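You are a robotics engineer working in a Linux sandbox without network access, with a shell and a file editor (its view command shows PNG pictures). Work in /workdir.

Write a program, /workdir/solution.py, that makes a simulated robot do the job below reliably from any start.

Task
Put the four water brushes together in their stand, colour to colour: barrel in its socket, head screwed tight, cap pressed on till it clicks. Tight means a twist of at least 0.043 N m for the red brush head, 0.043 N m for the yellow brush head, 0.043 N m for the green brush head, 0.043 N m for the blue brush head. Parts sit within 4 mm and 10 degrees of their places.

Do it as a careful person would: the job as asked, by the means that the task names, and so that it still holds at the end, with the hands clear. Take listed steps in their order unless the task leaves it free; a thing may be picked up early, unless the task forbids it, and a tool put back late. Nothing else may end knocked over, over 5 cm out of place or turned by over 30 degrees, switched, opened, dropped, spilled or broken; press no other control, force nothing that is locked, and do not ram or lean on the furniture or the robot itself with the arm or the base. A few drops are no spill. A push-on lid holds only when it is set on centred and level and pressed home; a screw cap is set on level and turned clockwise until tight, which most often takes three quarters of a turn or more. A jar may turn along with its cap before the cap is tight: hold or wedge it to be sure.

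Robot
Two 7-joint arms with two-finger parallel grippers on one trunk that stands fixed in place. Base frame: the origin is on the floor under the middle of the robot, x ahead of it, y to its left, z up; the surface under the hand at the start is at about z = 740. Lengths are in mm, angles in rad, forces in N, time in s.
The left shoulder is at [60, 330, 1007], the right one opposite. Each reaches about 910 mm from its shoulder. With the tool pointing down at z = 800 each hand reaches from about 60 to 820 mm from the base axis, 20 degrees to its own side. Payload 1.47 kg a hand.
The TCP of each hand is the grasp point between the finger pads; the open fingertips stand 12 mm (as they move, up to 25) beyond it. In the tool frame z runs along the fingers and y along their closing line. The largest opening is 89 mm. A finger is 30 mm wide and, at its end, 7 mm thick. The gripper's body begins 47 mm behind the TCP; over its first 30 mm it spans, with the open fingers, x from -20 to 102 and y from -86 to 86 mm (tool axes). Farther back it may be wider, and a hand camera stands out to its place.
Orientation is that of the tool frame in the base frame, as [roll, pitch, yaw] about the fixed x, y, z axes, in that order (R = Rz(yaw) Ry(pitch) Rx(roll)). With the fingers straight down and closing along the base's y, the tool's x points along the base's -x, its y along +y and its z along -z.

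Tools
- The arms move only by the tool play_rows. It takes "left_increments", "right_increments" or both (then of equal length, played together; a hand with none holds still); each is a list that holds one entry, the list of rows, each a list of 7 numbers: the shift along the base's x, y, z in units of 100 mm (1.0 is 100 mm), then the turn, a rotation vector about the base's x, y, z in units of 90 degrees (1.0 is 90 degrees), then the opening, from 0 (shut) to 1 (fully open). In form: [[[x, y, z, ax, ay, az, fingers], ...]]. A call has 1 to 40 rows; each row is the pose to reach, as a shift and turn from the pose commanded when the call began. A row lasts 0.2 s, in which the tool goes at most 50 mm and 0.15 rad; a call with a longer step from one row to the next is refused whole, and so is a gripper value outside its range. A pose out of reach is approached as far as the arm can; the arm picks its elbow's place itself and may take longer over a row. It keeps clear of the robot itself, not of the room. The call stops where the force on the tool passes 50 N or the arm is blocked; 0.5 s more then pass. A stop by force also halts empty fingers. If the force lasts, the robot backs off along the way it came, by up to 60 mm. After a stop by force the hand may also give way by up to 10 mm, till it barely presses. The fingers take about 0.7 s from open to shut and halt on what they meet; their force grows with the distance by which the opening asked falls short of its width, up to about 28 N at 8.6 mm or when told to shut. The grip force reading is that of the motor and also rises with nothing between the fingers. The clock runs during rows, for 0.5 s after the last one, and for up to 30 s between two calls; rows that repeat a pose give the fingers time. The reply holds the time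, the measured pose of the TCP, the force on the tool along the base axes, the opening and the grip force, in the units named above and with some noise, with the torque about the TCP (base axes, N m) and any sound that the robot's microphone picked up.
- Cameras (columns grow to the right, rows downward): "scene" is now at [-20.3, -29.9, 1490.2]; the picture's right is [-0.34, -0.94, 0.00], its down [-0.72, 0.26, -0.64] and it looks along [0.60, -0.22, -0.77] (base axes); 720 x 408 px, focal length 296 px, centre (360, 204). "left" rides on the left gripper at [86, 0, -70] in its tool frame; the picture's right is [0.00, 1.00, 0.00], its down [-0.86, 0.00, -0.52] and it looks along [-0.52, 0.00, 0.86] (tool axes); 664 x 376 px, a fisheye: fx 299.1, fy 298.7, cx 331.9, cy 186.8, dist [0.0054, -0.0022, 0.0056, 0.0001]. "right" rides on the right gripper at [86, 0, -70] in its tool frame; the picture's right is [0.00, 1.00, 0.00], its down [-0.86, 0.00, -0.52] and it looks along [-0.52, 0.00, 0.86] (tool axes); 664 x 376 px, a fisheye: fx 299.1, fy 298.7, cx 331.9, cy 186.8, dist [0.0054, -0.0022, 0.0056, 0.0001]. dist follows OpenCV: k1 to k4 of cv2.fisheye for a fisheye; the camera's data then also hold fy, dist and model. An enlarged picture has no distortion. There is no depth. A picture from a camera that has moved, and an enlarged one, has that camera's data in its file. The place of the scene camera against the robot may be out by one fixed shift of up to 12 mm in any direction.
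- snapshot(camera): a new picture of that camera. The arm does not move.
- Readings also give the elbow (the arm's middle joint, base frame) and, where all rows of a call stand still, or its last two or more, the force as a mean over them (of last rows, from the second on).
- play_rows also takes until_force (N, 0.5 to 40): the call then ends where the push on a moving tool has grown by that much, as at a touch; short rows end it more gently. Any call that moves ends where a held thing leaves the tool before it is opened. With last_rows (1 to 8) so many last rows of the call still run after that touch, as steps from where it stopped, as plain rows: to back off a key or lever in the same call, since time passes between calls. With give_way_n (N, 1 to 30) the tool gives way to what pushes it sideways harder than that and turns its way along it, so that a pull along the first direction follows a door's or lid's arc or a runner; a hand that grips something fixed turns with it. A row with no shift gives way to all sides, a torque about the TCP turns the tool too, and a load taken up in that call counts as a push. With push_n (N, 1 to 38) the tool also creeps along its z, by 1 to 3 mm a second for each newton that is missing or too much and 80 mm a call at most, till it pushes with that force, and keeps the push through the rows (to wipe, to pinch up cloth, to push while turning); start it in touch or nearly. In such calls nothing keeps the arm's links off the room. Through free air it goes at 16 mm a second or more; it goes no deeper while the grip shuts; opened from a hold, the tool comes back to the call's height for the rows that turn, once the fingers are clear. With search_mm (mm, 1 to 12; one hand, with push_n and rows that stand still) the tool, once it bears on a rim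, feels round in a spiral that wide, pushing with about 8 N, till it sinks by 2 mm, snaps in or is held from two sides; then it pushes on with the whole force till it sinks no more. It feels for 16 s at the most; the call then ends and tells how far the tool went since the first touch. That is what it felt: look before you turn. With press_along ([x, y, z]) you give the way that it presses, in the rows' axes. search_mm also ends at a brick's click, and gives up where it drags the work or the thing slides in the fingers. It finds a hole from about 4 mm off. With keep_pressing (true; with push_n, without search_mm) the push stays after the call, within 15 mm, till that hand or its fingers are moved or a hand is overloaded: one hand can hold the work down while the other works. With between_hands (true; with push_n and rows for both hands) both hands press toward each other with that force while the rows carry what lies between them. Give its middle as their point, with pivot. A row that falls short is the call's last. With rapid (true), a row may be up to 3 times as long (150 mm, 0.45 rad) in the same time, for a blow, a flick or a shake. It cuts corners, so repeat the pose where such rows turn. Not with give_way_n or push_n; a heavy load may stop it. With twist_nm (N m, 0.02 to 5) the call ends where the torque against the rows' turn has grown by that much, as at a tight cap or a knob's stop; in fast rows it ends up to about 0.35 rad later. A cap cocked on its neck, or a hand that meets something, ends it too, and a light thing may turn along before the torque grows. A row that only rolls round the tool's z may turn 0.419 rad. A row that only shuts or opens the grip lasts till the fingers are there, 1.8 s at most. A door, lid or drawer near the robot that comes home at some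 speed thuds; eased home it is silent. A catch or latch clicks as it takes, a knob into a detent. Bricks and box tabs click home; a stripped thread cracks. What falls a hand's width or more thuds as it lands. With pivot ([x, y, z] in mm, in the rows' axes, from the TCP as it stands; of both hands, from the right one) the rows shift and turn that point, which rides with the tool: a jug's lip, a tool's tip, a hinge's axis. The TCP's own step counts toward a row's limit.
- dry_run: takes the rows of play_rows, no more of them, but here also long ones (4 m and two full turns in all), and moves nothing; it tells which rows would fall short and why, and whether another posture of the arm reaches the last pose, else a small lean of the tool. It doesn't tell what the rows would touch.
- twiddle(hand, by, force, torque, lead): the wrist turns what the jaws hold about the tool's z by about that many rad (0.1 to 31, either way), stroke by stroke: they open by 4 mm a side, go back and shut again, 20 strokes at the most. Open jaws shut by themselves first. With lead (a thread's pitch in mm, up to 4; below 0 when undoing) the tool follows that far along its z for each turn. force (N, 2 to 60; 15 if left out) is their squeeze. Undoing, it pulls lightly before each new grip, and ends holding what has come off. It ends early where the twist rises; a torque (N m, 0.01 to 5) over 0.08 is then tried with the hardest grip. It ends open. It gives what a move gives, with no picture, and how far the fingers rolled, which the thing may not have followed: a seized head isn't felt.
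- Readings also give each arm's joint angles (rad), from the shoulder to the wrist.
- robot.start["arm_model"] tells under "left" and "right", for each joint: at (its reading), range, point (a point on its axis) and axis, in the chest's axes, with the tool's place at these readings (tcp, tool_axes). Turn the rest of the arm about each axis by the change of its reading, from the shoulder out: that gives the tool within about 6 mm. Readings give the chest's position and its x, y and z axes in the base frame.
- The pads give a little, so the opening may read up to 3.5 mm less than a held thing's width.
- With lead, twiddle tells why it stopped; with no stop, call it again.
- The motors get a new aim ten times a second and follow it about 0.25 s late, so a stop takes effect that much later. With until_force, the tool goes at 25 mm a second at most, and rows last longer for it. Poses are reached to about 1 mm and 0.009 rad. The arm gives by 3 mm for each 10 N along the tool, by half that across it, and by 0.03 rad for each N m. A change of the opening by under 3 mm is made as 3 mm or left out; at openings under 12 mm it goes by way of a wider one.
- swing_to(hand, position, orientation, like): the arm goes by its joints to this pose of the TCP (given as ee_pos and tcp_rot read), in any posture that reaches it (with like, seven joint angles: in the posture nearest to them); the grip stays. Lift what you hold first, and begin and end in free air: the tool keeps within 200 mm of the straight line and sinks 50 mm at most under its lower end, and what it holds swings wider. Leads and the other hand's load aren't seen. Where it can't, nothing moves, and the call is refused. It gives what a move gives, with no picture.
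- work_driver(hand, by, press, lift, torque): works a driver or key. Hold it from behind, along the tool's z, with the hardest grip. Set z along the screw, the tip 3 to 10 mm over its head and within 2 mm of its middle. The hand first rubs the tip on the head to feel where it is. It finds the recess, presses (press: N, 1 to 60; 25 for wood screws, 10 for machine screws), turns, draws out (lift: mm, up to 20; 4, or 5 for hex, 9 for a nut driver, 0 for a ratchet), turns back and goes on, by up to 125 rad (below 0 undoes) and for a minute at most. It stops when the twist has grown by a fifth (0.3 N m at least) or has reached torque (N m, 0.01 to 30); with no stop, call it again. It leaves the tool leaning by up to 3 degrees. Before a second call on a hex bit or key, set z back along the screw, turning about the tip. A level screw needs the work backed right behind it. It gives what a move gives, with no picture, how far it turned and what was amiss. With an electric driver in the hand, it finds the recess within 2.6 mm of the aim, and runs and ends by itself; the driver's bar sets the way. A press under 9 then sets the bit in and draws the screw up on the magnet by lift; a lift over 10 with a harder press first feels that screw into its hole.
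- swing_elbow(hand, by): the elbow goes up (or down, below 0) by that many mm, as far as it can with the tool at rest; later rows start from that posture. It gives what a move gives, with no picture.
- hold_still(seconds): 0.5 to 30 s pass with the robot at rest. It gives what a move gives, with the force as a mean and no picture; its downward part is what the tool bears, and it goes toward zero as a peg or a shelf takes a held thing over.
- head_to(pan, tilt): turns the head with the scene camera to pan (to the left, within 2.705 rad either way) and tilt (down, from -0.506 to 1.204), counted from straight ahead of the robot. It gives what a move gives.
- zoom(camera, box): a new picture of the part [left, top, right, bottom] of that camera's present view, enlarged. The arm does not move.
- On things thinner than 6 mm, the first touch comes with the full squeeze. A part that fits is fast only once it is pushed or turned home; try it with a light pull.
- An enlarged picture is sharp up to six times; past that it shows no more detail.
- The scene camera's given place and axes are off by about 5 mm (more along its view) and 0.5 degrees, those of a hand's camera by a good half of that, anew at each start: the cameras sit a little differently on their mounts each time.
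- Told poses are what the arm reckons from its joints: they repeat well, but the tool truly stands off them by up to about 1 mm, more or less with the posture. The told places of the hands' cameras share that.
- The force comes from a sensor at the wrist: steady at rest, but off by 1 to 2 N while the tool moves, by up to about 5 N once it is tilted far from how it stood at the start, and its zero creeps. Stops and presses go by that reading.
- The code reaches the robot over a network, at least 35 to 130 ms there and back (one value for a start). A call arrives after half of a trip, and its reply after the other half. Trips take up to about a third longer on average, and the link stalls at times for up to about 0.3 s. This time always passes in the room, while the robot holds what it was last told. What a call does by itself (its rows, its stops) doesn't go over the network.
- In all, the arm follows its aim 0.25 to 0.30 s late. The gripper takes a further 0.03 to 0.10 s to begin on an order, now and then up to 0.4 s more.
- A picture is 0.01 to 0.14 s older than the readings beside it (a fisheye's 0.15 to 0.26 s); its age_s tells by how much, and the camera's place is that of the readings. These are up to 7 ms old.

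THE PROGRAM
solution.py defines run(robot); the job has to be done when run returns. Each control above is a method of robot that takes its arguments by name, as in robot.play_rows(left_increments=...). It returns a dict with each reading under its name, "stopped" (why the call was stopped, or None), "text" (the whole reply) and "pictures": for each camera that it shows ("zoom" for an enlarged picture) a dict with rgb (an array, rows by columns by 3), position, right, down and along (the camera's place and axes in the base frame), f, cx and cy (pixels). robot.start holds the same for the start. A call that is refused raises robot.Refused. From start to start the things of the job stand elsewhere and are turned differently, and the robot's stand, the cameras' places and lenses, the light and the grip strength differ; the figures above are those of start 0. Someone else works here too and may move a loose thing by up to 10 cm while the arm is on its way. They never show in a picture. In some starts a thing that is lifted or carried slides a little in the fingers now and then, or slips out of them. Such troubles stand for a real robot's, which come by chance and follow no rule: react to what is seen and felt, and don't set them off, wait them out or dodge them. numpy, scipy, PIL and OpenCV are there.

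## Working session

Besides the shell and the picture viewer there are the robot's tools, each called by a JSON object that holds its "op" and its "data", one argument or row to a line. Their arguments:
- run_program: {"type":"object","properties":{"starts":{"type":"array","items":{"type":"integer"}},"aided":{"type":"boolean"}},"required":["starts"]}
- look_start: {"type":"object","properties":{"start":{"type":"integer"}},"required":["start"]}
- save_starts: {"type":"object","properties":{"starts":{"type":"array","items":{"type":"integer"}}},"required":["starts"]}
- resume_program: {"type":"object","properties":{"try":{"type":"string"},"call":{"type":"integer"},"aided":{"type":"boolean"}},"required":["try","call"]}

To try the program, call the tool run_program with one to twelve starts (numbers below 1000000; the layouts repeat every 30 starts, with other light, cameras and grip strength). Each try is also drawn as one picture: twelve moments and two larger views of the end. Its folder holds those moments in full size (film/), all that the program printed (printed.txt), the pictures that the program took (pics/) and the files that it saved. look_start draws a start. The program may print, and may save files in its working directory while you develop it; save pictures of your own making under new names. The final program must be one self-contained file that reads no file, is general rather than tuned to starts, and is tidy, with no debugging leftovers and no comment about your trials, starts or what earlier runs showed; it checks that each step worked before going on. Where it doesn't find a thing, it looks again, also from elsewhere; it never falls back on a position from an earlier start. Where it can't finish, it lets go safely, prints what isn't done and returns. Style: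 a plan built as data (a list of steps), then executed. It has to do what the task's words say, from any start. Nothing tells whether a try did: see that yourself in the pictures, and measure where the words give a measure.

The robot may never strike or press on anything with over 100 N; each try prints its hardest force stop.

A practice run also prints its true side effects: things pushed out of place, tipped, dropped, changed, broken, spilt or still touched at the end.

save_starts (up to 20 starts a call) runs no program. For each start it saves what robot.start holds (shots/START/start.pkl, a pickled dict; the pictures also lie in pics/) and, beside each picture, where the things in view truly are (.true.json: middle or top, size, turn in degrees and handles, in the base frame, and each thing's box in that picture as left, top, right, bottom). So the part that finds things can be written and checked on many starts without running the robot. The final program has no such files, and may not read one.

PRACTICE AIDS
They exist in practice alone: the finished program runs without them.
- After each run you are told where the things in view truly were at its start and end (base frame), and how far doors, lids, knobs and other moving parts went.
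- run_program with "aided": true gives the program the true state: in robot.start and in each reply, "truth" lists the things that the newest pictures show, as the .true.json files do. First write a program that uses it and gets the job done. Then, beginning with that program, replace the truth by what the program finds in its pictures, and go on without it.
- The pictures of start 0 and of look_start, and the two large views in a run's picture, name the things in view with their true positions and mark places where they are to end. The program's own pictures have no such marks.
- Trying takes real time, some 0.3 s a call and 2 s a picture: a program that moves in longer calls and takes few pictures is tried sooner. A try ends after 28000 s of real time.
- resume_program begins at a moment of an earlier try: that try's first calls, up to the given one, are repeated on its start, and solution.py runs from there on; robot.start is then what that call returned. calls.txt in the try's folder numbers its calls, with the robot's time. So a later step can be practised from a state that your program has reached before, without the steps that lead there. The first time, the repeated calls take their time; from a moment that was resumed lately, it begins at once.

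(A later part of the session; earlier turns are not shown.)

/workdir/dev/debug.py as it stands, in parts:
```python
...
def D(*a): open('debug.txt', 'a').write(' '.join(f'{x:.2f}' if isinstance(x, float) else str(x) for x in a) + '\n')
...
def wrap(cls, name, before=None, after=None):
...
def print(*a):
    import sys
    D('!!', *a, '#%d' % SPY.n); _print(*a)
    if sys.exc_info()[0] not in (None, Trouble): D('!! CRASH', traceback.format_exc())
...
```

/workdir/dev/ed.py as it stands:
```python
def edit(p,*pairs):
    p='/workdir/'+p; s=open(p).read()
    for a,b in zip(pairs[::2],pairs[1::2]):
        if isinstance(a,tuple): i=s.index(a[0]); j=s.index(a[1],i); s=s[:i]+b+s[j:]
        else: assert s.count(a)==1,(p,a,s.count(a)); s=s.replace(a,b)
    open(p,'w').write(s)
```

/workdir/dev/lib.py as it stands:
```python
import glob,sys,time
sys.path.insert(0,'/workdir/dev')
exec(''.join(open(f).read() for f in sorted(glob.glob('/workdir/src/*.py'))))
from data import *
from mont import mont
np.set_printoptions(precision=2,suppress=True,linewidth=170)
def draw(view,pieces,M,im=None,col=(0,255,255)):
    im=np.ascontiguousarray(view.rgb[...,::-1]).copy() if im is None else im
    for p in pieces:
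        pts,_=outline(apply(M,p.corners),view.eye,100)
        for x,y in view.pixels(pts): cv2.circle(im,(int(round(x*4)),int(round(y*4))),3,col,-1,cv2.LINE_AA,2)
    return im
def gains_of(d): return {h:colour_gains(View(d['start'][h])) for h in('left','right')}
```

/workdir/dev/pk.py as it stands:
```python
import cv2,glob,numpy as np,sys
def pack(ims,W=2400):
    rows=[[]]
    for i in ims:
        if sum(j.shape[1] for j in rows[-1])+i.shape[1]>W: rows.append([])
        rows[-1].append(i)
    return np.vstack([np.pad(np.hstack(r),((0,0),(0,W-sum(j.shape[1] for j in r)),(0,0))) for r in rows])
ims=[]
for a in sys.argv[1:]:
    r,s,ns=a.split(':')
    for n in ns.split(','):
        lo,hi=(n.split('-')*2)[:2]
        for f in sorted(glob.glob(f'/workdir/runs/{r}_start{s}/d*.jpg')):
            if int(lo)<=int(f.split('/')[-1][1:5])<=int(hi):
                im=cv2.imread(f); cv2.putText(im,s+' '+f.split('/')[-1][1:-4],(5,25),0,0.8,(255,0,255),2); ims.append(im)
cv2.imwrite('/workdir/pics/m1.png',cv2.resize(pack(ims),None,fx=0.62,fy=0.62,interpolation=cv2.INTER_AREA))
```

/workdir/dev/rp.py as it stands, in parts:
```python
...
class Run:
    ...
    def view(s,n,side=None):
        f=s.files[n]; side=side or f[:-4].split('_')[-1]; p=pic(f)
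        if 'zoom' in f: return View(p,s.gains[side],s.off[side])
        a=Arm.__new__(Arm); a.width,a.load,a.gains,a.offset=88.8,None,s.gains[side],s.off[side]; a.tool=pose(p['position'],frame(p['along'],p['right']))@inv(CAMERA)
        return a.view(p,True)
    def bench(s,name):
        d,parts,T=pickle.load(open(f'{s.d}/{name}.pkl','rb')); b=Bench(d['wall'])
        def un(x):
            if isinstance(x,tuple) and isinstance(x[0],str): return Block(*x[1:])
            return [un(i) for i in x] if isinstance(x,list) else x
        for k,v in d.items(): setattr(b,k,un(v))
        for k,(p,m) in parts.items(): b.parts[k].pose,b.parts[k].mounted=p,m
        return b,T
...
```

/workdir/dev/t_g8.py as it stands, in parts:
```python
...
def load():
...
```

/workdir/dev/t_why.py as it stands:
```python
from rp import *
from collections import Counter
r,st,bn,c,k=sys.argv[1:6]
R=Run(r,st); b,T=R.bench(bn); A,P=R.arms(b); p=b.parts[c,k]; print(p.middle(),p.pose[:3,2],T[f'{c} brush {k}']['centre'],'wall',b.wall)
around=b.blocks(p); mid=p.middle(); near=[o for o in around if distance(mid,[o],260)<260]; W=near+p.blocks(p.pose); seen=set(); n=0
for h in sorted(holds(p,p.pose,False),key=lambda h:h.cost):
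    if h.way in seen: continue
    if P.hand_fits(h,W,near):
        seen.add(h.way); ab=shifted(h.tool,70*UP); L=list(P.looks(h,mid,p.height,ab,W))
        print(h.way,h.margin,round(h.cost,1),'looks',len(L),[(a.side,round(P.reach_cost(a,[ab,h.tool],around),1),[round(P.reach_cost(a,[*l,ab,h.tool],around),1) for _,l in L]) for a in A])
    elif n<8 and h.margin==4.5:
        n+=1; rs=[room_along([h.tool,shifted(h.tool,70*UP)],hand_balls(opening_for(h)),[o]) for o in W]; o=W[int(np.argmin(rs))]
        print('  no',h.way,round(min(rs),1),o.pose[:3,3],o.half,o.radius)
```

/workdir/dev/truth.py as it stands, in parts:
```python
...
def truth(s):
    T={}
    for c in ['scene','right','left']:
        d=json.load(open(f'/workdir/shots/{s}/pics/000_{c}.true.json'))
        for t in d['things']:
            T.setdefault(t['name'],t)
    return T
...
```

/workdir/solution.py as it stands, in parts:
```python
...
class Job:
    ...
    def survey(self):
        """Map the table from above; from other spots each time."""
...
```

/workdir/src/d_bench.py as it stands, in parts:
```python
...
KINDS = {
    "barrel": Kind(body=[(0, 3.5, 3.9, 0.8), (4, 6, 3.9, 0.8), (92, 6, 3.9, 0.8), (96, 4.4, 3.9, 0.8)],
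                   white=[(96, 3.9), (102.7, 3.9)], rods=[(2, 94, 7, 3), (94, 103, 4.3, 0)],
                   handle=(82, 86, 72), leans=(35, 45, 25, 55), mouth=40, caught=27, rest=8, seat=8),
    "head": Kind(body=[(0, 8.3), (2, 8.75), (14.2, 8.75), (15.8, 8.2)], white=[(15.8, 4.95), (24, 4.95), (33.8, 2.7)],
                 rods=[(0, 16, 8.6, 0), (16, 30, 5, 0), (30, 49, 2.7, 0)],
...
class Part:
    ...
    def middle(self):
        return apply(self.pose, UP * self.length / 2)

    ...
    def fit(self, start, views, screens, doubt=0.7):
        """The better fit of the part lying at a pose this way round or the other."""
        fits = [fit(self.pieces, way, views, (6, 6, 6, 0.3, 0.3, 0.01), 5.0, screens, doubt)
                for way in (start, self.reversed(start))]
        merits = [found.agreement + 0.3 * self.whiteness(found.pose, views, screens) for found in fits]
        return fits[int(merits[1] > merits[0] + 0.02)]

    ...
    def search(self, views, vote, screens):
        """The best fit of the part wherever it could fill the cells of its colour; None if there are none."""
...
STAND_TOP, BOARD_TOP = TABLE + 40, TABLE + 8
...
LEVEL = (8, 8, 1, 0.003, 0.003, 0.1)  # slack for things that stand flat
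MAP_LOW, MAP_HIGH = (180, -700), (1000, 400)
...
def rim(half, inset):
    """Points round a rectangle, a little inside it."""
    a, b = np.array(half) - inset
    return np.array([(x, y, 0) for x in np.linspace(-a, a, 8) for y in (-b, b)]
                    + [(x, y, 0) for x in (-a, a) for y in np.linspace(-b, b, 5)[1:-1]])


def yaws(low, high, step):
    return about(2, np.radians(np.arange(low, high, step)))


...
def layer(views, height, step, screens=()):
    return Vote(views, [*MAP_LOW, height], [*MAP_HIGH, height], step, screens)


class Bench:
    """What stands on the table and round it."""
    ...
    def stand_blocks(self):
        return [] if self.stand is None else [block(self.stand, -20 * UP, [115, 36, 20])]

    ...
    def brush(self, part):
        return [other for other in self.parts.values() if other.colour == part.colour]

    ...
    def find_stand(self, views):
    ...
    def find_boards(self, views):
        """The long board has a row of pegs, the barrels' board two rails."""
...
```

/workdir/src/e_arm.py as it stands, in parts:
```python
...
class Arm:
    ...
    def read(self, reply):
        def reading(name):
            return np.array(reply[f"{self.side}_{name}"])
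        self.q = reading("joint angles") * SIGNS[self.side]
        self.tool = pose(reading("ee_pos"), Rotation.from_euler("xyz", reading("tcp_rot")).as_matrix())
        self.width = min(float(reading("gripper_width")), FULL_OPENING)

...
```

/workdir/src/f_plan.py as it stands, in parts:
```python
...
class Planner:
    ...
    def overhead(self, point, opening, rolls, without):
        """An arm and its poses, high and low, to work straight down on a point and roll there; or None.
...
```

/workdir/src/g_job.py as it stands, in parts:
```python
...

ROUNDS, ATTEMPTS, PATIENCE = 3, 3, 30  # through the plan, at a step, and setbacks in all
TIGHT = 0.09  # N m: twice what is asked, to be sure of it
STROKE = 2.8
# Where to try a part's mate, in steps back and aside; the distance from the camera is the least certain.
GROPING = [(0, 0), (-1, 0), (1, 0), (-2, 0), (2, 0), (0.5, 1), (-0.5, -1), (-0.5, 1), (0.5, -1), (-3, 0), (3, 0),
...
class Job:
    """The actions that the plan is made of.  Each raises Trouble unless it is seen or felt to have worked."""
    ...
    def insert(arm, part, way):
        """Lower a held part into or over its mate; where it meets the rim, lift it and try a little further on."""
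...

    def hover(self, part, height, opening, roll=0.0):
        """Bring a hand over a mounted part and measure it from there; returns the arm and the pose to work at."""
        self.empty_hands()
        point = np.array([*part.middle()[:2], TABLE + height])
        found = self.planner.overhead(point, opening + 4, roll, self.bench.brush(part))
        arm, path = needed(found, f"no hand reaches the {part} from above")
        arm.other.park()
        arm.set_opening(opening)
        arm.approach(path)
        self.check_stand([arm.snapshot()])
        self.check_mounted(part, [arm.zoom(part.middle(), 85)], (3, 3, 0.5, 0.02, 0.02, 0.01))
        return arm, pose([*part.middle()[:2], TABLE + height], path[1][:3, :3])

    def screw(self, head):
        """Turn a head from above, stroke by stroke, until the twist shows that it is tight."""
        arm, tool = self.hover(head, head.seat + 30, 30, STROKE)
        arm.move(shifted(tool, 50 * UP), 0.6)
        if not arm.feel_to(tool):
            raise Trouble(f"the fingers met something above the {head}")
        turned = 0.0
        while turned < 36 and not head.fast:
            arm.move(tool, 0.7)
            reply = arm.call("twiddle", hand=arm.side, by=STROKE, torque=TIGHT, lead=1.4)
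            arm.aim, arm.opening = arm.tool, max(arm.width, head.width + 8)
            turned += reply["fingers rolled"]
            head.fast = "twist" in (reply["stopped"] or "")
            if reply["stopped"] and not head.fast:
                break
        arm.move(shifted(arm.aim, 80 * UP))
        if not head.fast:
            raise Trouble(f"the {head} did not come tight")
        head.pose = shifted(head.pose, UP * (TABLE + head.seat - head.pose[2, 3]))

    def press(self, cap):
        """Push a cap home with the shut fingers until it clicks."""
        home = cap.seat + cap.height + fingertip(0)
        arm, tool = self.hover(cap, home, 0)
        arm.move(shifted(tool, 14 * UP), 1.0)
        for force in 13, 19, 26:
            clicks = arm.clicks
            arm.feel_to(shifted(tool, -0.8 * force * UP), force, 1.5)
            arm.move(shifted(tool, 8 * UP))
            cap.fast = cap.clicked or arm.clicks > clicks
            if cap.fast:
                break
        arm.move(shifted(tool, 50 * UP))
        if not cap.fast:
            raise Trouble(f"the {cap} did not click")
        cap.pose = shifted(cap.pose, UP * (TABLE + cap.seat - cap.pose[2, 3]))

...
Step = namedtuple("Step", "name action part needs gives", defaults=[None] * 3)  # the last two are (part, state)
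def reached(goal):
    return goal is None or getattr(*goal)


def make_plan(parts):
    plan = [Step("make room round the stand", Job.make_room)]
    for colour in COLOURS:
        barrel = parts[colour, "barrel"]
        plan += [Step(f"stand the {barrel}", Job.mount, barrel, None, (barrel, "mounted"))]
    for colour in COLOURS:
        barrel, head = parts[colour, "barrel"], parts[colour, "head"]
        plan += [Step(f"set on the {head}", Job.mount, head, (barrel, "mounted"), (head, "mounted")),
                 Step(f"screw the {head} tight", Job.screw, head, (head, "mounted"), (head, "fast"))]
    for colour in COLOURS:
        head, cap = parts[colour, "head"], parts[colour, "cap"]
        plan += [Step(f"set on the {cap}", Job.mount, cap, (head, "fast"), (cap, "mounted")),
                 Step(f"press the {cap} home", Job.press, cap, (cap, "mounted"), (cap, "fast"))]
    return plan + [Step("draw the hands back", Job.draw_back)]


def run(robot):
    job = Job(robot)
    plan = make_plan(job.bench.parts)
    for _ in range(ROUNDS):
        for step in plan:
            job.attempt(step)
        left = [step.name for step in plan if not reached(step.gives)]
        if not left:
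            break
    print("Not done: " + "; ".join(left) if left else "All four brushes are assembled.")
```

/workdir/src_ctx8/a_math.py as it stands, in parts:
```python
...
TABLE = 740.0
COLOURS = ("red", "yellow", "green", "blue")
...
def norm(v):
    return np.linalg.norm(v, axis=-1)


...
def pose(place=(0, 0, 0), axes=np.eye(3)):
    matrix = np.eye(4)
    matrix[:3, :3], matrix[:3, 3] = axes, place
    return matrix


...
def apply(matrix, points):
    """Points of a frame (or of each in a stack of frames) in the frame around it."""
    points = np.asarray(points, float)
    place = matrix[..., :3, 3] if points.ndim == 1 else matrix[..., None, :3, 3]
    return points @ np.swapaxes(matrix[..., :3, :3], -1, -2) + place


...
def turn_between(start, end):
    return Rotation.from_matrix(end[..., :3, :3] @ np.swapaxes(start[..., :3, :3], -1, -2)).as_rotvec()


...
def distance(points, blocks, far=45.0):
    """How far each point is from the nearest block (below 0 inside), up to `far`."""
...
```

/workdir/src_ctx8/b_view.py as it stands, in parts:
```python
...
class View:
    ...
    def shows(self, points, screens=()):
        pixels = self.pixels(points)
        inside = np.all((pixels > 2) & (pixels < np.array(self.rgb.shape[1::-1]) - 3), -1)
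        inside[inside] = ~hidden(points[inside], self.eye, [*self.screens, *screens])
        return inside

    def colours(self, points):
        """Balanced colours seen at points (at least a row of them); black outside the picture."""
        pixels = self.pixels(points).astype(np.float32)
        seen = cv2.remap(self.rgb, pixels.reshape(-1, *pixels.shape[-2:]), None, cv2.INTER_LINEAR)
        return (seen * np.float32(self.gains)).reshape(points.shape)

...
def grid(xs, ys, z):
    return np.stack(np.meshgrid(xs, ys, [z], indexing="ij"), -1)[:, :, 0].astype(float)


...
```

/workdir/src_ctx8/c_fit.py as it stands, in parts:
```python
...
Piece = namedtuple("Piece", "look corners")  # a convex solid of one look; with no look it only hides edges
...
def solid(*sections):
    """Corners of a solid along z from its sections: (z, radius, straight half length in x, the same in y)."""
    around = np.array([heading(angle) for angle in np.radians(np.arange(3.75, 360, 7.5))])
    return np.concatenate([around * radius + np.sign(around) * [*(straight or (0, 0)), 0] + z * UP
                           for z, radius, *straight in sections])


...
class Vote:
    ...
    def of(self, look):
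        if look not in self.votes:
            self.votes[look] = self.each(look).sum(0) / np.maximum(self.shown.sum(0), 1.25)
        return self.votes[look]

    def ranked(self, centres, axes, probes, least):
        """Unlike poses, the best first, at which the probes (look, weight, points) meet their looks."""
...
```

```bash
cd /workdir; python3 - <<'E'
import sys; sys.path.insert(0,'dev')
from ed import edit
edit('src/g_job.py',
'ROUNDS, ATTEMPTS, PATIENCE = 3, 3, 30  # through the plan, at a step, and setbacks in all',
'ROUNDS, ATTEMPTS, PATIENCE = 2, 3, 30  # through the plan, at a step, and setbacks in all',
'STROKE = 2.8\n','STROKES = 2.8, 1.0  # the short one is for when the hand has little room to roll\n',
'''    def hover(self, part, height, opening, roll=0.0):
        """Bring a hand over a mounted part and measure it from there; returns the arm and the pose to work at."""
''','''    def hover(self, part, height, opening, rolls=(0,)):
        """Bring a hand over a mounted part and measure it; returns the arm, the pose to work at and the free roll."""
''',
'self.planner.overhead(point, opening + 4, roll, self.bench.brush(part))','self.planner.overhead(point, opening + 4, rolls, self.bench.brush(part))',
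'''        return arm, pose([*part.middle()[:2], TABLE + height], path[1][:3, :3])
''','''        tool = pose([*part.middle()[:2], TABLE + height], path[1][:3, :3])
        return arm, tool, float(norm(turn_between(tool, path[-1])))
''',
'arm, tool = self.hover(head, head.seat + 30, 30, STROKE)','arm, tool, stroke = self.hover(head, head.seat + 30, 30, STROKES)',
'by=STROKE,','by=stroke,',
'arm, tool = self.hover(cap, home, 0)','arm, tool, _ = self.hover(cap, home, 0)',
('def make_plan(parts):','def run(robot):'),
'''def make_plan(parts):
    """All barrels, then all heads, then all caps, since a taller brush is in the way of work on its neighbour.

    Each stage is listed twice, so that what failed in it is tried again before the next one begins.
    """
    barrels, heads, caps = [], [], []
    for colour in COLOURS:
        barrel, head, cap = (parts[colour, kind] for kind in KINDS)
        barrels += [Step(f"stand the {barrel}", Job.mount, barrel, None, (barrel, "mounted"))]
        heads += [Step(f"set on the {head}", Job.mount, head, (barrel, "mounted"), (head, "mounted")),
                  Step(f"screw the {head} tight", Job.screw, head, (head, "mounted"), (head, "fast"))]
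        caps += [Step(f"set on the {cap}", Job.mount, cap, (head, "fast"), (cap, "mounted")),
                 Step(f"press the {cap} home", Job.press, cap, (cap, "mounted"), (cap, "fast"))]
    return [Step("make room round the stand", Job.make_room), *barrels * 2, *heads * 2, *caps * 2,
            Step("draw the hands back", Job.draw_back)]


''',
'left = [step.name for step in plan if not reached(step.gives)]','left = dict.fromkeys(step.name for step in plan if not reached(step.gives))')
E
tail -36 src/g_job.py; awk 'length>120' src/*.py; cd dev; python3 t_why.py 044 64 b0088 green barrel
```

```text
Step = namedtuple("Step", "name action part needs gives", defaults=[None] * 3)  # the last two are (part, state)


def reached(goal):
    return goal is None or getattr(*goal)


def make_plan(parts):
    """All barrels, then all heads, then all caps, since a taller brush is in the way of work on its neighbour.

    Each stage is listed twice, so that what failed in it is tried again before the next one begins.
    """
    barrels, heads, caps = [], [], []
    for colour in COLOURS:
        barrel, head, cap = (parts[colour, kind] for kind in KINDS)
        barrels += [Step(f"stand the {barrel}", Job.mount, barrel, None, (barrel, "mounted"))]
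        heads += [Step(f"set on the {head}", Job.mount, head, (barrel, "mounted"), (head, "mounted")),
                  Step(f"screw the {head} tight", Job.screw, head, (head, "mounted"), (head, "fast"))]
        caps += [Step(f"set on the {cap}", Job.mount, cap, (head, "fast"), (cap, "mounted")),
                 Step(f"press the {cap} home", Job.press, cap, (cap, "mounted"), (cap, "fast"))]
    return [Step("make room round the stand", Job.make_room), *barrels * 2, *heads * 2, *caps * 2,
            Step("draw the hands back", Job.draw_back)]


def run(robot):
    job = Job(robot)
    plan = make_plan(job.bench.parts)
    for _ in range(ROUNDS):
        for step in plan:
            job.attempt(step)
        left = dict.fromkeys(step.name for step in plan if not reached(step.gives))
        if not left:
            break
    print("Not done: " + "; ".join(left) if left else "All four brushes are assembled.")
[ 390.73 -521.55  762.45] [ 0.86 -0.52 -0.  ] [395.0, -524.0, 764.0] wall -644.0
  no (25, 0, 0, 0, 0) -20.6 [ 380.71 -546.82  740.  ] [16.41 67.17 55.  ] 0.0
  no (25, 1, 0, 0, 0) -20.6 [ 380.71 -546.82  740.  ] [16.41 67.17 55.  ] 0.0
  no (25, 0, 0, 0, 0) -20.7 [ 380.71 -546.82  740.  ] [16.41 67.17 55.  ] 0.0
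  no (0, 0, 0, 0, 0) -20.6 [ 380.71 -546.82  740.  ] [16.41 67.17 55.  ] 0.0
  no (25, 1, 0, 0, 0) -20.5 [ 380.71 -546.82  740.  ] [16.41 67.17 55.  ] 0.0
  no (25, 0, 0, 0, 0) -20.5 [ 380.71 -546.82  740.  ] [16.41 67.17 55.  ] 0.0
  no (0, 1, 0, 0, 0) -20.6 [ 380.71 -546.82  740.  ] [16.41 67.17 55.  ] 0.0
  no (0, 0, 0, 0, 0) -20.7 [ 380.71 -546.82  740.  ] [16.41 67.17 55.  ] 0.0
```

```bash
cd /workdir/dev; cat > t_cl.py <<'E'
from rp import *
R=Run('044',64); b,T=R.bench('b0088'); ns=sorted(R.files)
vs=[R.view(n) for n in ns if 'zoom' not in R.files[n]][:8]
print([(o.pose[:2,3],o.half) for o in b.clutter],[(o.pose[:2,3],o.half,round(np.degrees(np.arctan2(o.pose[1,0],o.pose[0,0])))) for o in b.boards if o.half[1]>20],T['barrel board'])
P=grid(np.arange(250,650,1.),np.arange(-680,-300,1.),TABLE); ims=[]
for v in vs:
    if v.shows(np.array([[380,-547,740.]]))[0]:
        im=np.clip(v.colours(P)*v.shows(P)[...,None],0,255).astype(np.uint8)[...,::-1].copy()
        for o,col in [(o,(0,0,255)) for o in b.clutter]+[(o,(0,255,0)) for o in b.boards]:
            c=apply(o.pose,np.array([[1,1,0],[1,-1,0],[-1,-1,0],[-1,1,0]])*o.half); cv2.polylines(im,[(c[:,1::-1]-[-680,250]).astype(np.int32)],True,col,1)
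        ims.append(im)
cv2.imwrite('/workdir/pics/m1.png',np.hstack(ims[:4]))
E
python3 t_cl.py
```

```text
[(array([ 380.71, -546.82]), array([16.41, 67.17, 55.  ])), (array([542., 374.]), array([28., 60., 24.])), (array([554., 169.]), array([137.,  34.,  55.])), (array([682., 262.]), array([140.,  40.,  24.]))] [(array([ 685.45, -298.4 ]), array([195.,  35.,  10.]), 90), (array([ 452.26, -428.57]), array([110.,  65.,  10.]), 59)] {'name': 'barrel board', 'centre': [434.0, -456.0, 748.0], 'size': [220.0, 130.0, 17.0], 'yaw': -121.0, 'tilt': 0, 'foot_top_z': [740.0, 757.0]}
```

View /workdir/pics/m1.png

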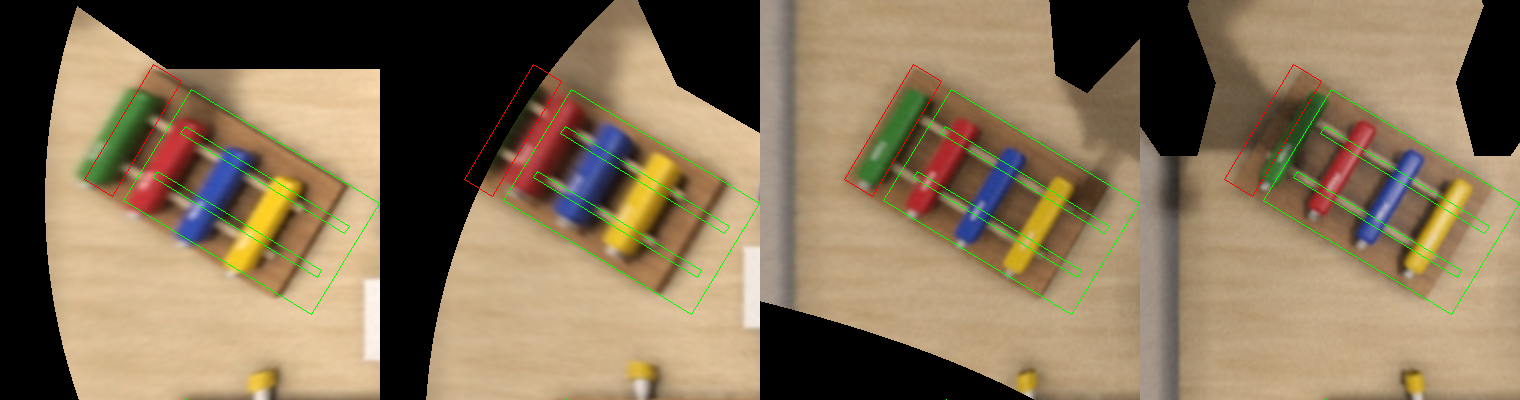

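```bash
cd /workdir/dev; cat > t_bd2.py <<'E'
from rp import *
def cands(b,views,extra):
    vote, screens = layer(views, BOARD_TOP, 4.0, b.stand_blocks()), b.stand_blocks()
    half=(110,65)
    vote.of("board")[distance(vote.cells, b.boards[:9]) < 6] = 0
    share = cv2.blur(vote.of("board")[:, :, 0], (half[1] // 2 + 1,) * 2)
    probes = [("board", 1, rim(half, 7)), ("board", -1, rim(half, -7)), ("board", 0.3, rim(half, 20))]+extra
    guesses = vote.ranked(vote.cells[:, :, 0][share > 0.55 * share.max()], yaws(0, 180, 2), probes, 0.5)
    shape = [Piece("board", solid((-6, 0.1, *half), (0, 0.1, *half)))]
    for g in itertools.islice(guesses,5):
        f=fit(shape,g,views,LEVEL,8.0,screens); print('  ',g[:2,3],f.pose[:2,3],round(f.agreement,2),round(f.seen,2))
    c=np.round((np.array([434,-456])-MAP_LOW)/4).astype(int); print('share at true',share[c[0],c[1]]/share.max())
R=Run('044',64); b,T=R.bench('b0088'); ns=sorted(R.files)
vs=[R.view(n) for n in ns if 'zoom' not in R.files[n]][:8]
cands(b,vs,[]); cands(b,vs,[("table",-0.5,rim((110,65),7))])
E
python3 t_bd2.py
```

```text
   [ 456. -424.] [ 452.33 -428.5 ] 0.4 0.59
   [600. 388.] [599.25 383.01] 0.13 0.41
   [600. 320.] [601.23 319.39] 0.19 0.44
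   [600. 332.] [601.13 331.84] 0.17 0.43
   [600. 356.] [600.95 355.91] 0.17 0.42
share at true 0.5129267969569781
share at true 0.5129267969569781
```

```bash
cd /workdir; sed -i 's/share > 0.55 \* share.max()/share > 0.35 * share.max()/' src/d_bench.py; cd dev; cat > t_bd3.py <<'E'
from rp import *
out=[]
for d in sorted(glob.glob('/workdir/runs/04[234]_start*'))[int(sys.argv[1])::2]:
    r,s=d.split('/')[-1].split('_start'); R=Run(r,s); ns=sorted(R.files)
    vs=[R.view(n) for n in ns if 'zoom' not in R.files[n]][:8]
    SW,CH=pickle.load(open(d+'/data.pkl','rb'))
    b=Bench(-650); t0=time.time(); b.find_stand(vs); t1=time.time(); b.find_boards(vs)
    B=[o for o in b.boards if o.half[1]>20]
    bs=glob.glob(d+'/b0*.pkl'); T=R.bench(os.path.basename(bs[0])[:-4])[1] if bs else {}
    e=lambda n,M:(M[:2,3]-T[n]['centre'][:2]).round(0) if n in T else None
    print(r,s,len(B),'stand',e('brush stand',b.stand),'peg',e('peg board',B[0].pose),'barrel',e('barrel board',B[-1].pose),'t %.1f %.1f'%(t1-t0,time.time()-t1))
E
(python3 t_bd3.py 0 > a.log 2>&1 & python3 t_bd3.py 1 > b.log 2>&1; wait); cat a.log b.log
```

```text
042 31 2 stand None peg None barrel None t 1.4 2.7
042 33 2 stand [-1. -1.] peg [-2.  0.] barrel [-1.  2.] t 0.6 2.0
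042 35 2 stand None peg None barrel None t 1.1 1.7
042 37 2 stand [ 2. -0.] peg [ 1. -0.] barrel [2. 1.] t 1.3 2.0
042 40 2 stand [0. 1.] peg [1. 2.] barrel [0. 1.] t 1.2 2.5
042 42 2 stand [0. 1.] peg [-0.  1.] barrel [1. 1.] t 0.9 2.6
043 42 2 stand [0. 0.] peg [-0. -0.] barrel [ 1. -0.] t 0.8 2.0
043 45 2 stand [-0.  1.] peg [-2.  1.] barrel [-2.  1.] t 1.3 2.5
043 47 2 stand [ 1. -0.] peg [2. 2.] barrel [3. 1.] t 0.6 2.8
043 49 2 stand [ 0. -2.] peg [ 1. -2.] barrel [ 1. -1.] t 1.1 2.2
043 51 2 stand None peg None barrel None t 1.4 2.3
043 53 2 stand None peg None barrel None t 0.9 2.2
044 38 2 stand [ 0. -1.] peg [-0.  1.] barrel [ 0. -0.] t 1.9 3.0
044 55 2 stand [-1. -0.] peg [-1.  0.] barrel [0. 0.] t 1.0 2.1
044 57 2 stand [1. 1.] peg [1. 2.] barrel [ 0. -0.] t 1.3 2.5
044 59 2 stand [-0. -0.] peg [-4.  3.] barrel [1. 0.] t 1.6 2.8
044 61 2 stand None peg None barrel None t 1.4 2.5
044 63 2 stand [1. 0.] peg [-0. -0.] barrel [-0.  0.] t 0.8 2.5
042 32 2 stand None peg None barrel None t 1.3 2.8
042 34 2 stand [-0. -1.] peg [-0. -0.] barrel [1. 1.] t 1.6 2.0
042 36 2 stand [1. 1.] peg [0. 1.] barrel [0. 1.] t 1.1 2.2
042 39 2 stand None peg None barrel None t 1.2 2.5
042 41 2 stand [-0.  1.] peg [-9.  7.] barrel [1. 2.] t 1.3 2.1
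042 43 2 stand [1. 0.] peg [-0. -0.] barrel [-0.  0.] t 1.5 2.0
043 44 2 stand None peg None barrel None t 1.2 2.4
043 46 2 stand None peg None barrel None t 0.6 2.9
043 48 2 stand [2. 2.] peg [2. 2.] barrel [1. 1.] t 1.3 2.4
043 50 2 stand None peg None barrel None t 1.3 2.1
043 52 2 stand [ 0. -0.] peg [-1.  1.] barrel [1. 1.] t 1.1 2.4
043 54 2 stand None peg None barrel None t 1.5 2.6
044 49 2 stand [ 1. -1.] peg [ 0. -2.] barrel [ 1. -1.] t 1.3 2.2
044 56 2 stand [2. 1.] peg [ 2. -0.] barrel [ 2. -1.] t 1.3 2.4
044 58 2 stand None peg None barrel None t 1.3 1.7
044 60 2 stand None peg None barrel None t 0.6 2.2
044 62 2 stand None peg None barrel None t 1.3 2.3
044 64 2 stand [ 0. -2.] peg [ 0. -1.] barrel [ 1. -1.] t 0.6 2.8
```

```bash
cd /workdir/dev; cat > t_cl2.py <<'E'
from rp import *
ims=[]
for r,s in (('042',41),('044',59)):
    R=Run(r,s); ns=sorted(R.files)
    vs=[R.view(n) for n in ns if 'zoom' not in R.files[n]][:8]
    b=Bench(-650); b.find_stand(vs); b.find_boards(vs); c0=b.boards[0].pose[:2,3]
    for f in sorted(glob.glob(R.d+'/b0*.pkl')): print(f[-9:],R.bench(f[-9:-4])[1].get('peg board',{}).get('centre'),end=' ')
    print(c0)
    lo=c0-[90,240]; P=grid(np.arange(180.)+lo[0],np.arange(480.)+lo[1],BOARD_TOP); row=[]
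    for v in sorted(vs,key=lambda v:-v.shows(P).mean())[:3]:
        im=np.clip(v.colours(P)*v.shows(P)[...,None],0,255).astype(np.uint8)[...,::-1].copy()
        for o in b.boards[:9]:
            c=apply(o.pose,np.array([[1,1,0],[1,-1,0],[-1,-1,0],[-1,1,0]])*(o.half+o.radius)); cv2.polylines(im,[(c[:,1::-1]-lo[::-1]).astype(np.int32)],True,(0,255,0),1)
        row.append(im)
    ims.append(np.hstack(row))
cv2.imwrite('/workdir/pics/m1.png',np.vstack(ims))
E
python3 t_cl2.py
```

```text
b0308.pkl [685.0, -147.0, 749.0] b0509.pkl [685.0, -147.0, 749.0] b0525.pkl [685.0, -147.0, 749.0] b0531.pkl [685.0, -147.0, 749.0] b0562.pkl [694.0, -152.0, 749.0] b0568.pkl [694.0, -152.0, 749.0] [ 684.67 -145.39]
b0455.pkl [710.0, -169.0, 749.0] b0463.pkl [710.0, -169.0, 749.0] b0496.pkl [714.0, -172.0, 749.0] b0526.pkl [714.0, -172.0, 749.0] b0535.pkl [714.0, -172.0, 749.0] b0556.pkl [714.0, -172.0, 749.0] [ 709.77 -168.77]
```

View /workdir/pics/m1.png

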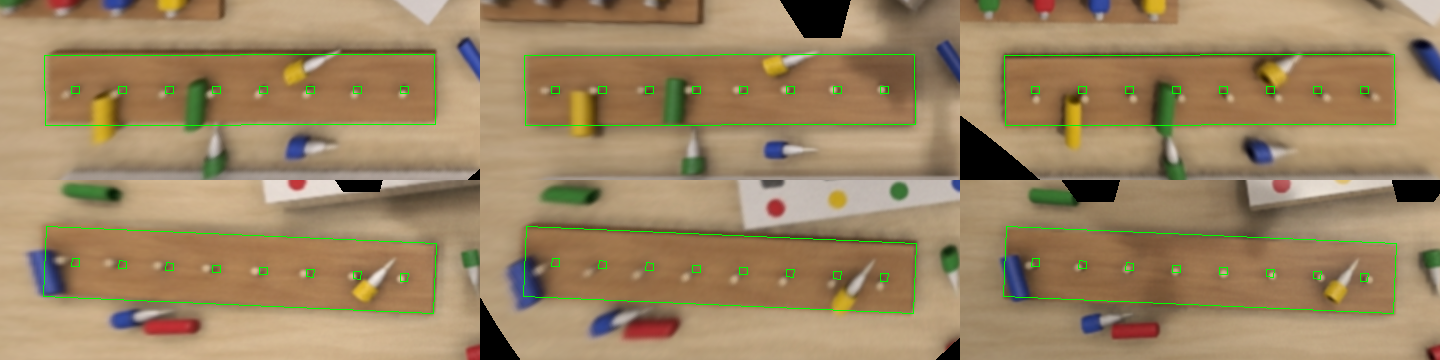

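```bash
cd /workdir; python3 - <<'E'
import re,glob,collections
S=collections.defaultdict(lambda:[0,[]])
for f in sorted(glob.glob('runs/03[5-9]_*/debug.txt')+glob.glob('runs/04*/debug.txt')):
    L=open(f).read().split('\n'); last=None
    for i,l in enumerate(L):
        m=re.match(r'  pick (\w+) (\w+) (\w+) \((.*?)\) m([\d.]+)',l)
        if m: last=m
        t=re.match(r'  took (\w+) w ([\d.]+)',l)
        if t and last:
            w=[float(x) for x in last[4].split(',')]
            key=(last[2],'end' if len(w)==2 else f'skew{abs(w[3]):.0f}','roll' if len(w)>2 and w[2] else '')
            why=L[i+1].split(': ')[-1][:32] if t[1]=='False' else ''
            if t[1]=='False' and not re.search('missed|slipped|met some',L[i+1]): continue
            S[key][0]+=1
            if why: S[key][1].append(f.split('/')[1][1:].replace('start','')+':'+re.search('missed|slipped|met',L[i+1])[0])
for k in sorted(S): print(k,S[k][0],len(S[k][1]),S[k][1])
E
```

```text
('barrel', 'skew0', '') 453 6 ['36_19:missed', '36_26:missed', '36_8:slipped', '38_27:missed', '39_21:missed', '39_8:slipped']
('cap', 'end', '') 37 1 ['42_32:met']
('cap', 'skew0', '') 377 6 ['35_14:met', '35_14:met', '36_8:missed', '43_51:missed', '43_52:missed', '44_58:slipped']
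('cap', 'skew0', 'roll') 6 0 []
('cap', 'skew25', '') 8 0 []
('head', 'skew0', '') 391 5 ['36_23:missed', '38_0:missed', '43_44:missed', '43_53:missed', '44_61:missed']
('head', 'skew0', 'roll') 38 2 ['35_10:met', '35_2:slipped']
('head', 'skew25', '') 5 0 []
('head', 'skew25', 'roll') 2 0 []
('head', 'skew45', '') 3 0 []
('head', 'skew45', 'roll') 3 2 ['42_41:missed', '44_59:slipped']
```

```bash
cd /workdir; cat > dev/exp_order.py <<'E'


_plan = make_plan
def make_plan(parts):
    plan = list({s.name: s for s in _plan(parts)}.values())
    def resurvey(job): job.survey(); D('  STAND', job.bench.stand[:2, 3] - SPY.truth['brush stand']['centre'][:2])
    out = plan[:1]
    for c in ('red', 'green', 'yellow'):
        out += [s for s in plan if s.part and s.part.colour == c] + [Step('again', resurvey)]
    return out + plan[-1:]
wrap(Job, 'hover', None, lambda m, r, *a, **k: D('  hover', r and r[2]))
E
cat src/*.py dev/debug.py dev/exp_order.py > solution.py; python3 -c "import solution"
```

```text
(no output)
```

{"op": "run_program", "data": {
  "starts": [59,61],
  "aided": true
}}

```text
start 59: the program ran to its end; ended at 1681 s after 818 calls; force stops 0; side effects: none; picture: runs/045_start59/film.png
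truly, at the start (base frame, mm): brush stand middle [598.0, -10.0, 760.0], turned 98.0 degrees; red brush barrel middle [481.0, -305.0, 764.0], turned -68.0 degrees; yellow brush barrel middle [442.0, -209.0, 764.0], turned -68.0 degrees; green brush barrel middle [500.0, -354.0, 764.0], turned -68.0 degrees; blue brush barrel middle [461.0, -257.0, 764.0], turned -68.0 degrees; red brush head middle [790.0, 83.0, 748.0], turned 177.0 degrees; red brush cap middle [768.0, -234.0, 747.0], turned -178.0 degrees; yellow brush head middle [717.0, -28.0, 755.0], turned 105.0 degrees; yellow brush cap middle [568.0, -445.0, 747.0], turned -50.0 degrees; green brush head middle [714.0, 65.0, 748.0], turned 11.0 degrees; green brush cap middle [634.0, -316.0, 748.0], turned -5.0 degrees; blue brush head middle [757.0, -261.0, 746.0], turned 13.0 degrees; blue brush cap middle [715.0, -347.0, 756.0], turned -74.0 degrees; barrel board middle [470.0, -282.0, 748.0], turned -68.0 degrees; peg board middle [710.0, -169.0, 749.0], turned -93.0 degrees; stamp frame middle [605.0, 323.0, 774.0], turned -90.0 degrees
truly, at the end (base frame, mm): brush stand middle [598.0, -10.0, 760.0], turned 98.0 degrees; red brush barrel middle [603.0, -94.0, 799.0], turned -85.0 degrees; yellow brush barrel middle [595.0, -39.0, 799.0], turned -85.0 degrees; green brush barrel middle [588.0, 17.0, 799.0], turned -85.0 degrees; blue brush barrel middle [461.0, -257.0, 764.0], turned -68.0 degrees; red brush head middle [603.0, -94.0, 868.0], turned 176.0 degrees; red brush cap middle [603.0, -94.0, 881.0], turned -141.0 degrees; yellow brush head middle [595.0, -39.0, 868.0], turned 163.0 degrees; yellow brush cap middle [595.0, -39.0, 881.0], turned -157.0 degrees; green brush head middle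 [588.0, 17.0, 868.0], turned 19.0 degrees; green brush cap middle [588.0, 17.0, 882.0], turned 7.0 degrees; blue brush head middle [757.0, -261.0, 746.0], turned 13.0 degrees; blue brush cap middle [715.0, -347.0, 757.0], turned -74.0 degrees; barrel board middle [470.0, -282.0, 748.0], turned -68.0 degrees
set on the red cap: the fingers missed the red cap
set on the red cap: the fingers missed the red cap
set on the green head: the green head slipped out of the fingers
stand the yellow barrel: the yellow barrel slipped out of the fingers
All four brushes are assembled.

start 61: the program ran to its end; ended at 1202 s after 555 calls; force stops 0; side effects: none; picture: runs/045_start61/film.png
truly, at the start (base frame, mm): brush stand middle [477.0, -134.0, 760.0], turned -1.0 degrees; red brush barrel middle [547.0, -413.0, 764.0], turned -90.0 degrees; yellow brush barrel middle [547.0, -309.0, 764.0], turned -90.0 degrees; green brush barrel middle [547.0, -465.0, 764.0], turned -90.0 degrees; blue brush barrel middle [547.0, -361.0, 764.0], turned -90.0 degrees; red brush head middle [555.0, -237.0, 748.0], turned -116.0 degrees; red brush cap middle [562.0, -521.0, 748.0], turned -173.0 degrees; yellow brush head middle [720.0, -349.0, 755.0], turned -3.0 degrees; yellow brush cap middle [678.0, -202.0, 756.0], turned -55.0 degrees; green brush head middle [678.0, 22.0, 748.0], turned -41.0 degrees; green brush cap middle [623.0, -213.0, 752.0], turned -173.0 degrees; blue brush head middle [424.0, -244.0, 748.0], turned 92.0 degrees; blue brush cap middle [441.0, -372.0, 748.0], turned -162.0 degrees; barrel board middle [545.0, -387.0, 748.0], turned -90.0 degrees; stamp frame middle [555.0, 223.0, 774.0], turned -90.0 degrees; thumb nut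 middle [680.0, 202.0, 756.0], turned 90.0 degrees
truly, at the end (base frame, mm): brush stand middle [477.0, -134.0, 760.0], turned -1.0 degrees; red brush barrel middle [393.0, -127.0, 799.0], turned -3.0 degrees; yellow brush barrel middle [449.0, -128.0, 799.0], turned -2.0 degrees; green brush barrel middle [505.0, -128.0, 799.0], turned 176.0 degrees; blue brush barrel middle [547.0, -361.0, 764.0], turned -90.0 degrees; red brush head middle [393.0, -127.0, 868.0], turned 113.0 degrees; red brush cap middle [393.0, -127.0, 881.0], turned 58.0 degrees; yellow brush head middle [449.0, -128.0, 868.0], turned 62.0 degrees; yellow brush cap middle [449.0, -128.0, 881.0], turned 72.0 degrees; green brush head middle [505.0, -128.0, 868.0], turned 109.0 degrees; green brush cap middle [504.0, -128.0, 882.0], turned 113.0 degrees; blue brush head middle [424.0, -244.0, 748.0], turned 92.0 degrees; blue brush cap middle [441.0, -372.0, 748.0], turned -162.0 degrees; red letter peg middle [507.0, 503.0, 762.0], turned -90.0 degrees; barrel board middle [545.0, -387.0, 748.0], turned -90.0 degrees; stamp frame middle [555.0, 223.0, 774.0], turned -90.0 degrees
set on the red cap: there is no room to take the red cap
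All four brushes are assembled.
```

```bash
cd /workdir; grep -h "STAND\|hover [12]\|twiddled" runs/045_start{59,61}/debug.txt | cut -c1-100; grep -B6 -A1 "missed the" runs/045_start59/debug.txt | cut -c1-150; grep -B8 -A8 "no room" runs/045_start61/debug.txt | cut -c1-150;  python3 dev/pk.py 045:59:120-215
```

```text
  hover 2.80
  twiddled right 18.80 maxF 0.71 z 873.60 room 0.98
  STAND [-1.2 -0.6]
  hover 2.80
  twiddled right 18.78 maxF 0.94 z 873.70 room 0.96
  STAND [-1.4 -0.3]
  hover 1.00
  twiddled left 19.36 maxF 0.57 z 874.20 room 0.57
  STAND [-0.9 -0.1]
  hover 2.80
  twiddled right 18.77 maxF 0.42 z 873.20 room 0.72
  STAND [-2.  -0.9]
  hover 2.80
  twiddled right 18.77 maxF 0.71 z 873.10 room 1.05
  STAND [-1.7 -1.2]
  hover 1.00
  twiddled right 19.17 maxF 1.32 z 874.60 room 0.86
  STAND [-1.7 -1. ]
  NUDGE red cap False [0. 0. 0.] #131 err [-1.2  0.7  0.5] tilt 90/90
  loose red cap ag 0.96 rev 0.84 white 0.00 0.00 moved [-0.2  0.5  0.1] err [-1.4  1.2  0.5] tilt 90/90
  pick red cap right (25, 1, 14, 45, 0) m4.5 cost 8.0  cpu 1.52
  ASIDE for red cap False
  NUDGE red cap False [0. 0. 0.] #138 err [-1.4  1.2  0.5] tilt 90/90
  took False w 59.20 F [-0.5  0.1  0.1] off [ 1.5 -2.4  6.7]
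!! set on the red cap: the fingers missed the red cap #144
 survey #145
--
  took True w 14.50 F [-0.6 -0.2  0.1] off [ 0.1 -0.1  0.3]
  lay down red cap #184
  pick red cap left (35, 0, 0, 0, 0) m4.5 cost 1.3 M cpu 3.15
  loose red cap ag 0.99 rev 0.89 white 0.00 0.00 moved [ 2.5 -0.9  0.2] err [-0.6 -0.9  0.6] tilt 89/90
  pick red cap left (35, 0, 0, 0, 2) m4.5 cost 1.6 M cpu 2.82
  took False w 26.80 F [-0.5  0.4  0.5] off [-0.2 -0.  -0.3]
!! set on the red cap: the fingers missed the red cap #203
 survey #204
  mounted red head ag 0.77 seen 0.56 moved [-0.1 -0.   0. ] z 847.67 err [ 0.2 -1.4  0.2] tilt 0/0 
  hover 2.80
   #115 twiddle the twist at the wrist rose to the torque asked for  
  twiddled right 18.77 maxF 0.42 z 873.20 room 0.72
set on the red cap #116 t 268.60
  pick red cap None cpu 5.89
  ASIDE for red cap False
  NUDGE red cap False [0. 0. 0.] #116 err [-43.2 104.8   2. ] tilt 90/90
!! set on the red cap: there is no room to take the red cap #116
 survey #116
  missing [] [(array([-1.3,  0.2,  0.5]), True), (array([-1.6,  0.4,  0.8]), True)]
  pick red cap right (35, 0, 0, 0, 1) m4.5 cost 0.9 M cpu 0.70
  loose red cap ag 0.97 rev 0.80 white 0.00 0.00 moved [ 1.3 -0.6  0.1] err [ 0.7 -0.9 -0.4] tilt 90/90
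  pick red cap right (35, 0, 0, 0, 0) m4.5 cost 0.5 M cpu 0.29
  took True w 14.40 F [ 0.2  0.3 -0.2] off [-0.1 -0.1  0.2]
  stand ag 0.89 seen 0.78 moved [0.5 0.3 0. ] err [-1.1 -1.5]
  grip ag 0.72 base moved [ 0.1 -0.  -0.2] turn [-0.  -0.1 -0. ] err [ 0.2  0.4 -0.3] tilt 0/1
```

View /workdir/pics/m1.png

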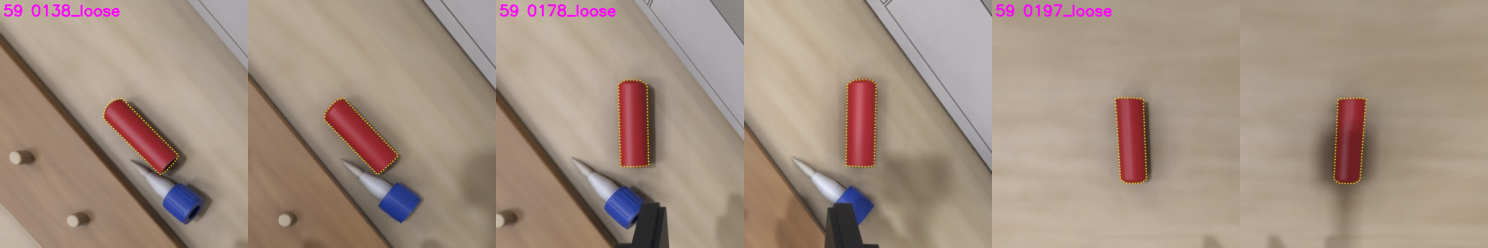

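```bash
cd /workdir && ls src dev && wc -l src/* && cat src/*.py dev/debug.py > solution.py && python3 -c "import ast;ast.parse(open('solution.py').read())" && ls runs | tail -5
```

```text
dev:
a.log
allsw.pkl
b.log
b2.log
base0.py
bench0.pkl
bench1.pkl
bench10.pkl
bench11.pkl
bench12.pkl
bench13.pkl
bench14.pkl
bench15.pkl
bench16.pkl
bench17.pkl
bench18.pkl
bench19.pkl
bench2.pkl
bench20.pkl
bench21.pkl
bench22.pkl
bench23.pkl
bench24.pkl
bench25.pkl
bench26.pkl
bench3.pkl
bench4.pkl
bench5.pkl
bench6.pkl
bench7.pkl
bench8.pkl
bench9.pkl
cam0.py
collect.py
data.py
debug.py
dump_survey.py
ed.py
exp1.py
exp_jam.py
exp_order.py
exp_park.py
exp_press.py
exp_sw.py
feels.py
fits.pkl
g9_0.pkl
g9_1.pkl
grips.pkl
grips2.pkl
kin0.py
lib.py
mc.log
mc_10_green_barrel.pkl
mc_10_red_head.pkl
mc_12_yellow_head.pkl
mc_15_green_barrel.pkl
mc_16_blue_cap.pkl
mc_16_green_barrel.pkl
mc_19_yellow_head.pkl
mc_22_blue_head.pkl
mc_22_red_head.pkl
mc_22_yellow_head.pkl
mc_25_yellow_cap.pkl
mc_3_green_barrel.pkl
mc_4_green_barrel.pkl
mc_7_green_barrel.pkl
mc_8_yellow_cap.pkl
mont.py
pk.py
plan0.py
rp.py
sh.py
summ.py
t1.py
t2.py
t_b2.py
t_bd.py
t_bd2.py
t_bd3.py
t_c2.py
t_c3.py
t_card.py
t_carry.py
t_carry2.py
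t_cl.py
t_cl2.py
t_edge.py
t_end.py
t_fing.py
t_flip.py
t_fp.py
t_g10.py
t_g11.py
t_g2.py
t_g3.py
t_g4.py
t_g5.py
t_g6.py
t_g7.py
t_g8.py
t_g9.py
t_map.py
t_mc.py
t_mc2.py
t_mc3.py
t_ov.py
t_part.py
t_plan.py
t_prof.py
t_rail.py
t_s2.py
t_shape.py
t_sl.py
t_sl2.py
t_st.py
t_surv.py
t_sv.py
t_sw.py
t_sw2.py
t_sw3.py
t_sw4.py
t_wall.py
t_why.py
truth.py

src:
a_math.py
b_view.py
c_fit.py
d_bench.py
e_arm.py
f_plan.py
g_job.py
  281 src/a_math.py
  103 src/b_view.py
  154 src/c_fit.py
  295 src/d_bench.py
  262 src/e_arm.py
  257 src/f_plan.py
  434 src/g_job.py
 1786 total
044_start62
044_start63
044_start64
045_start59
045_start61
```

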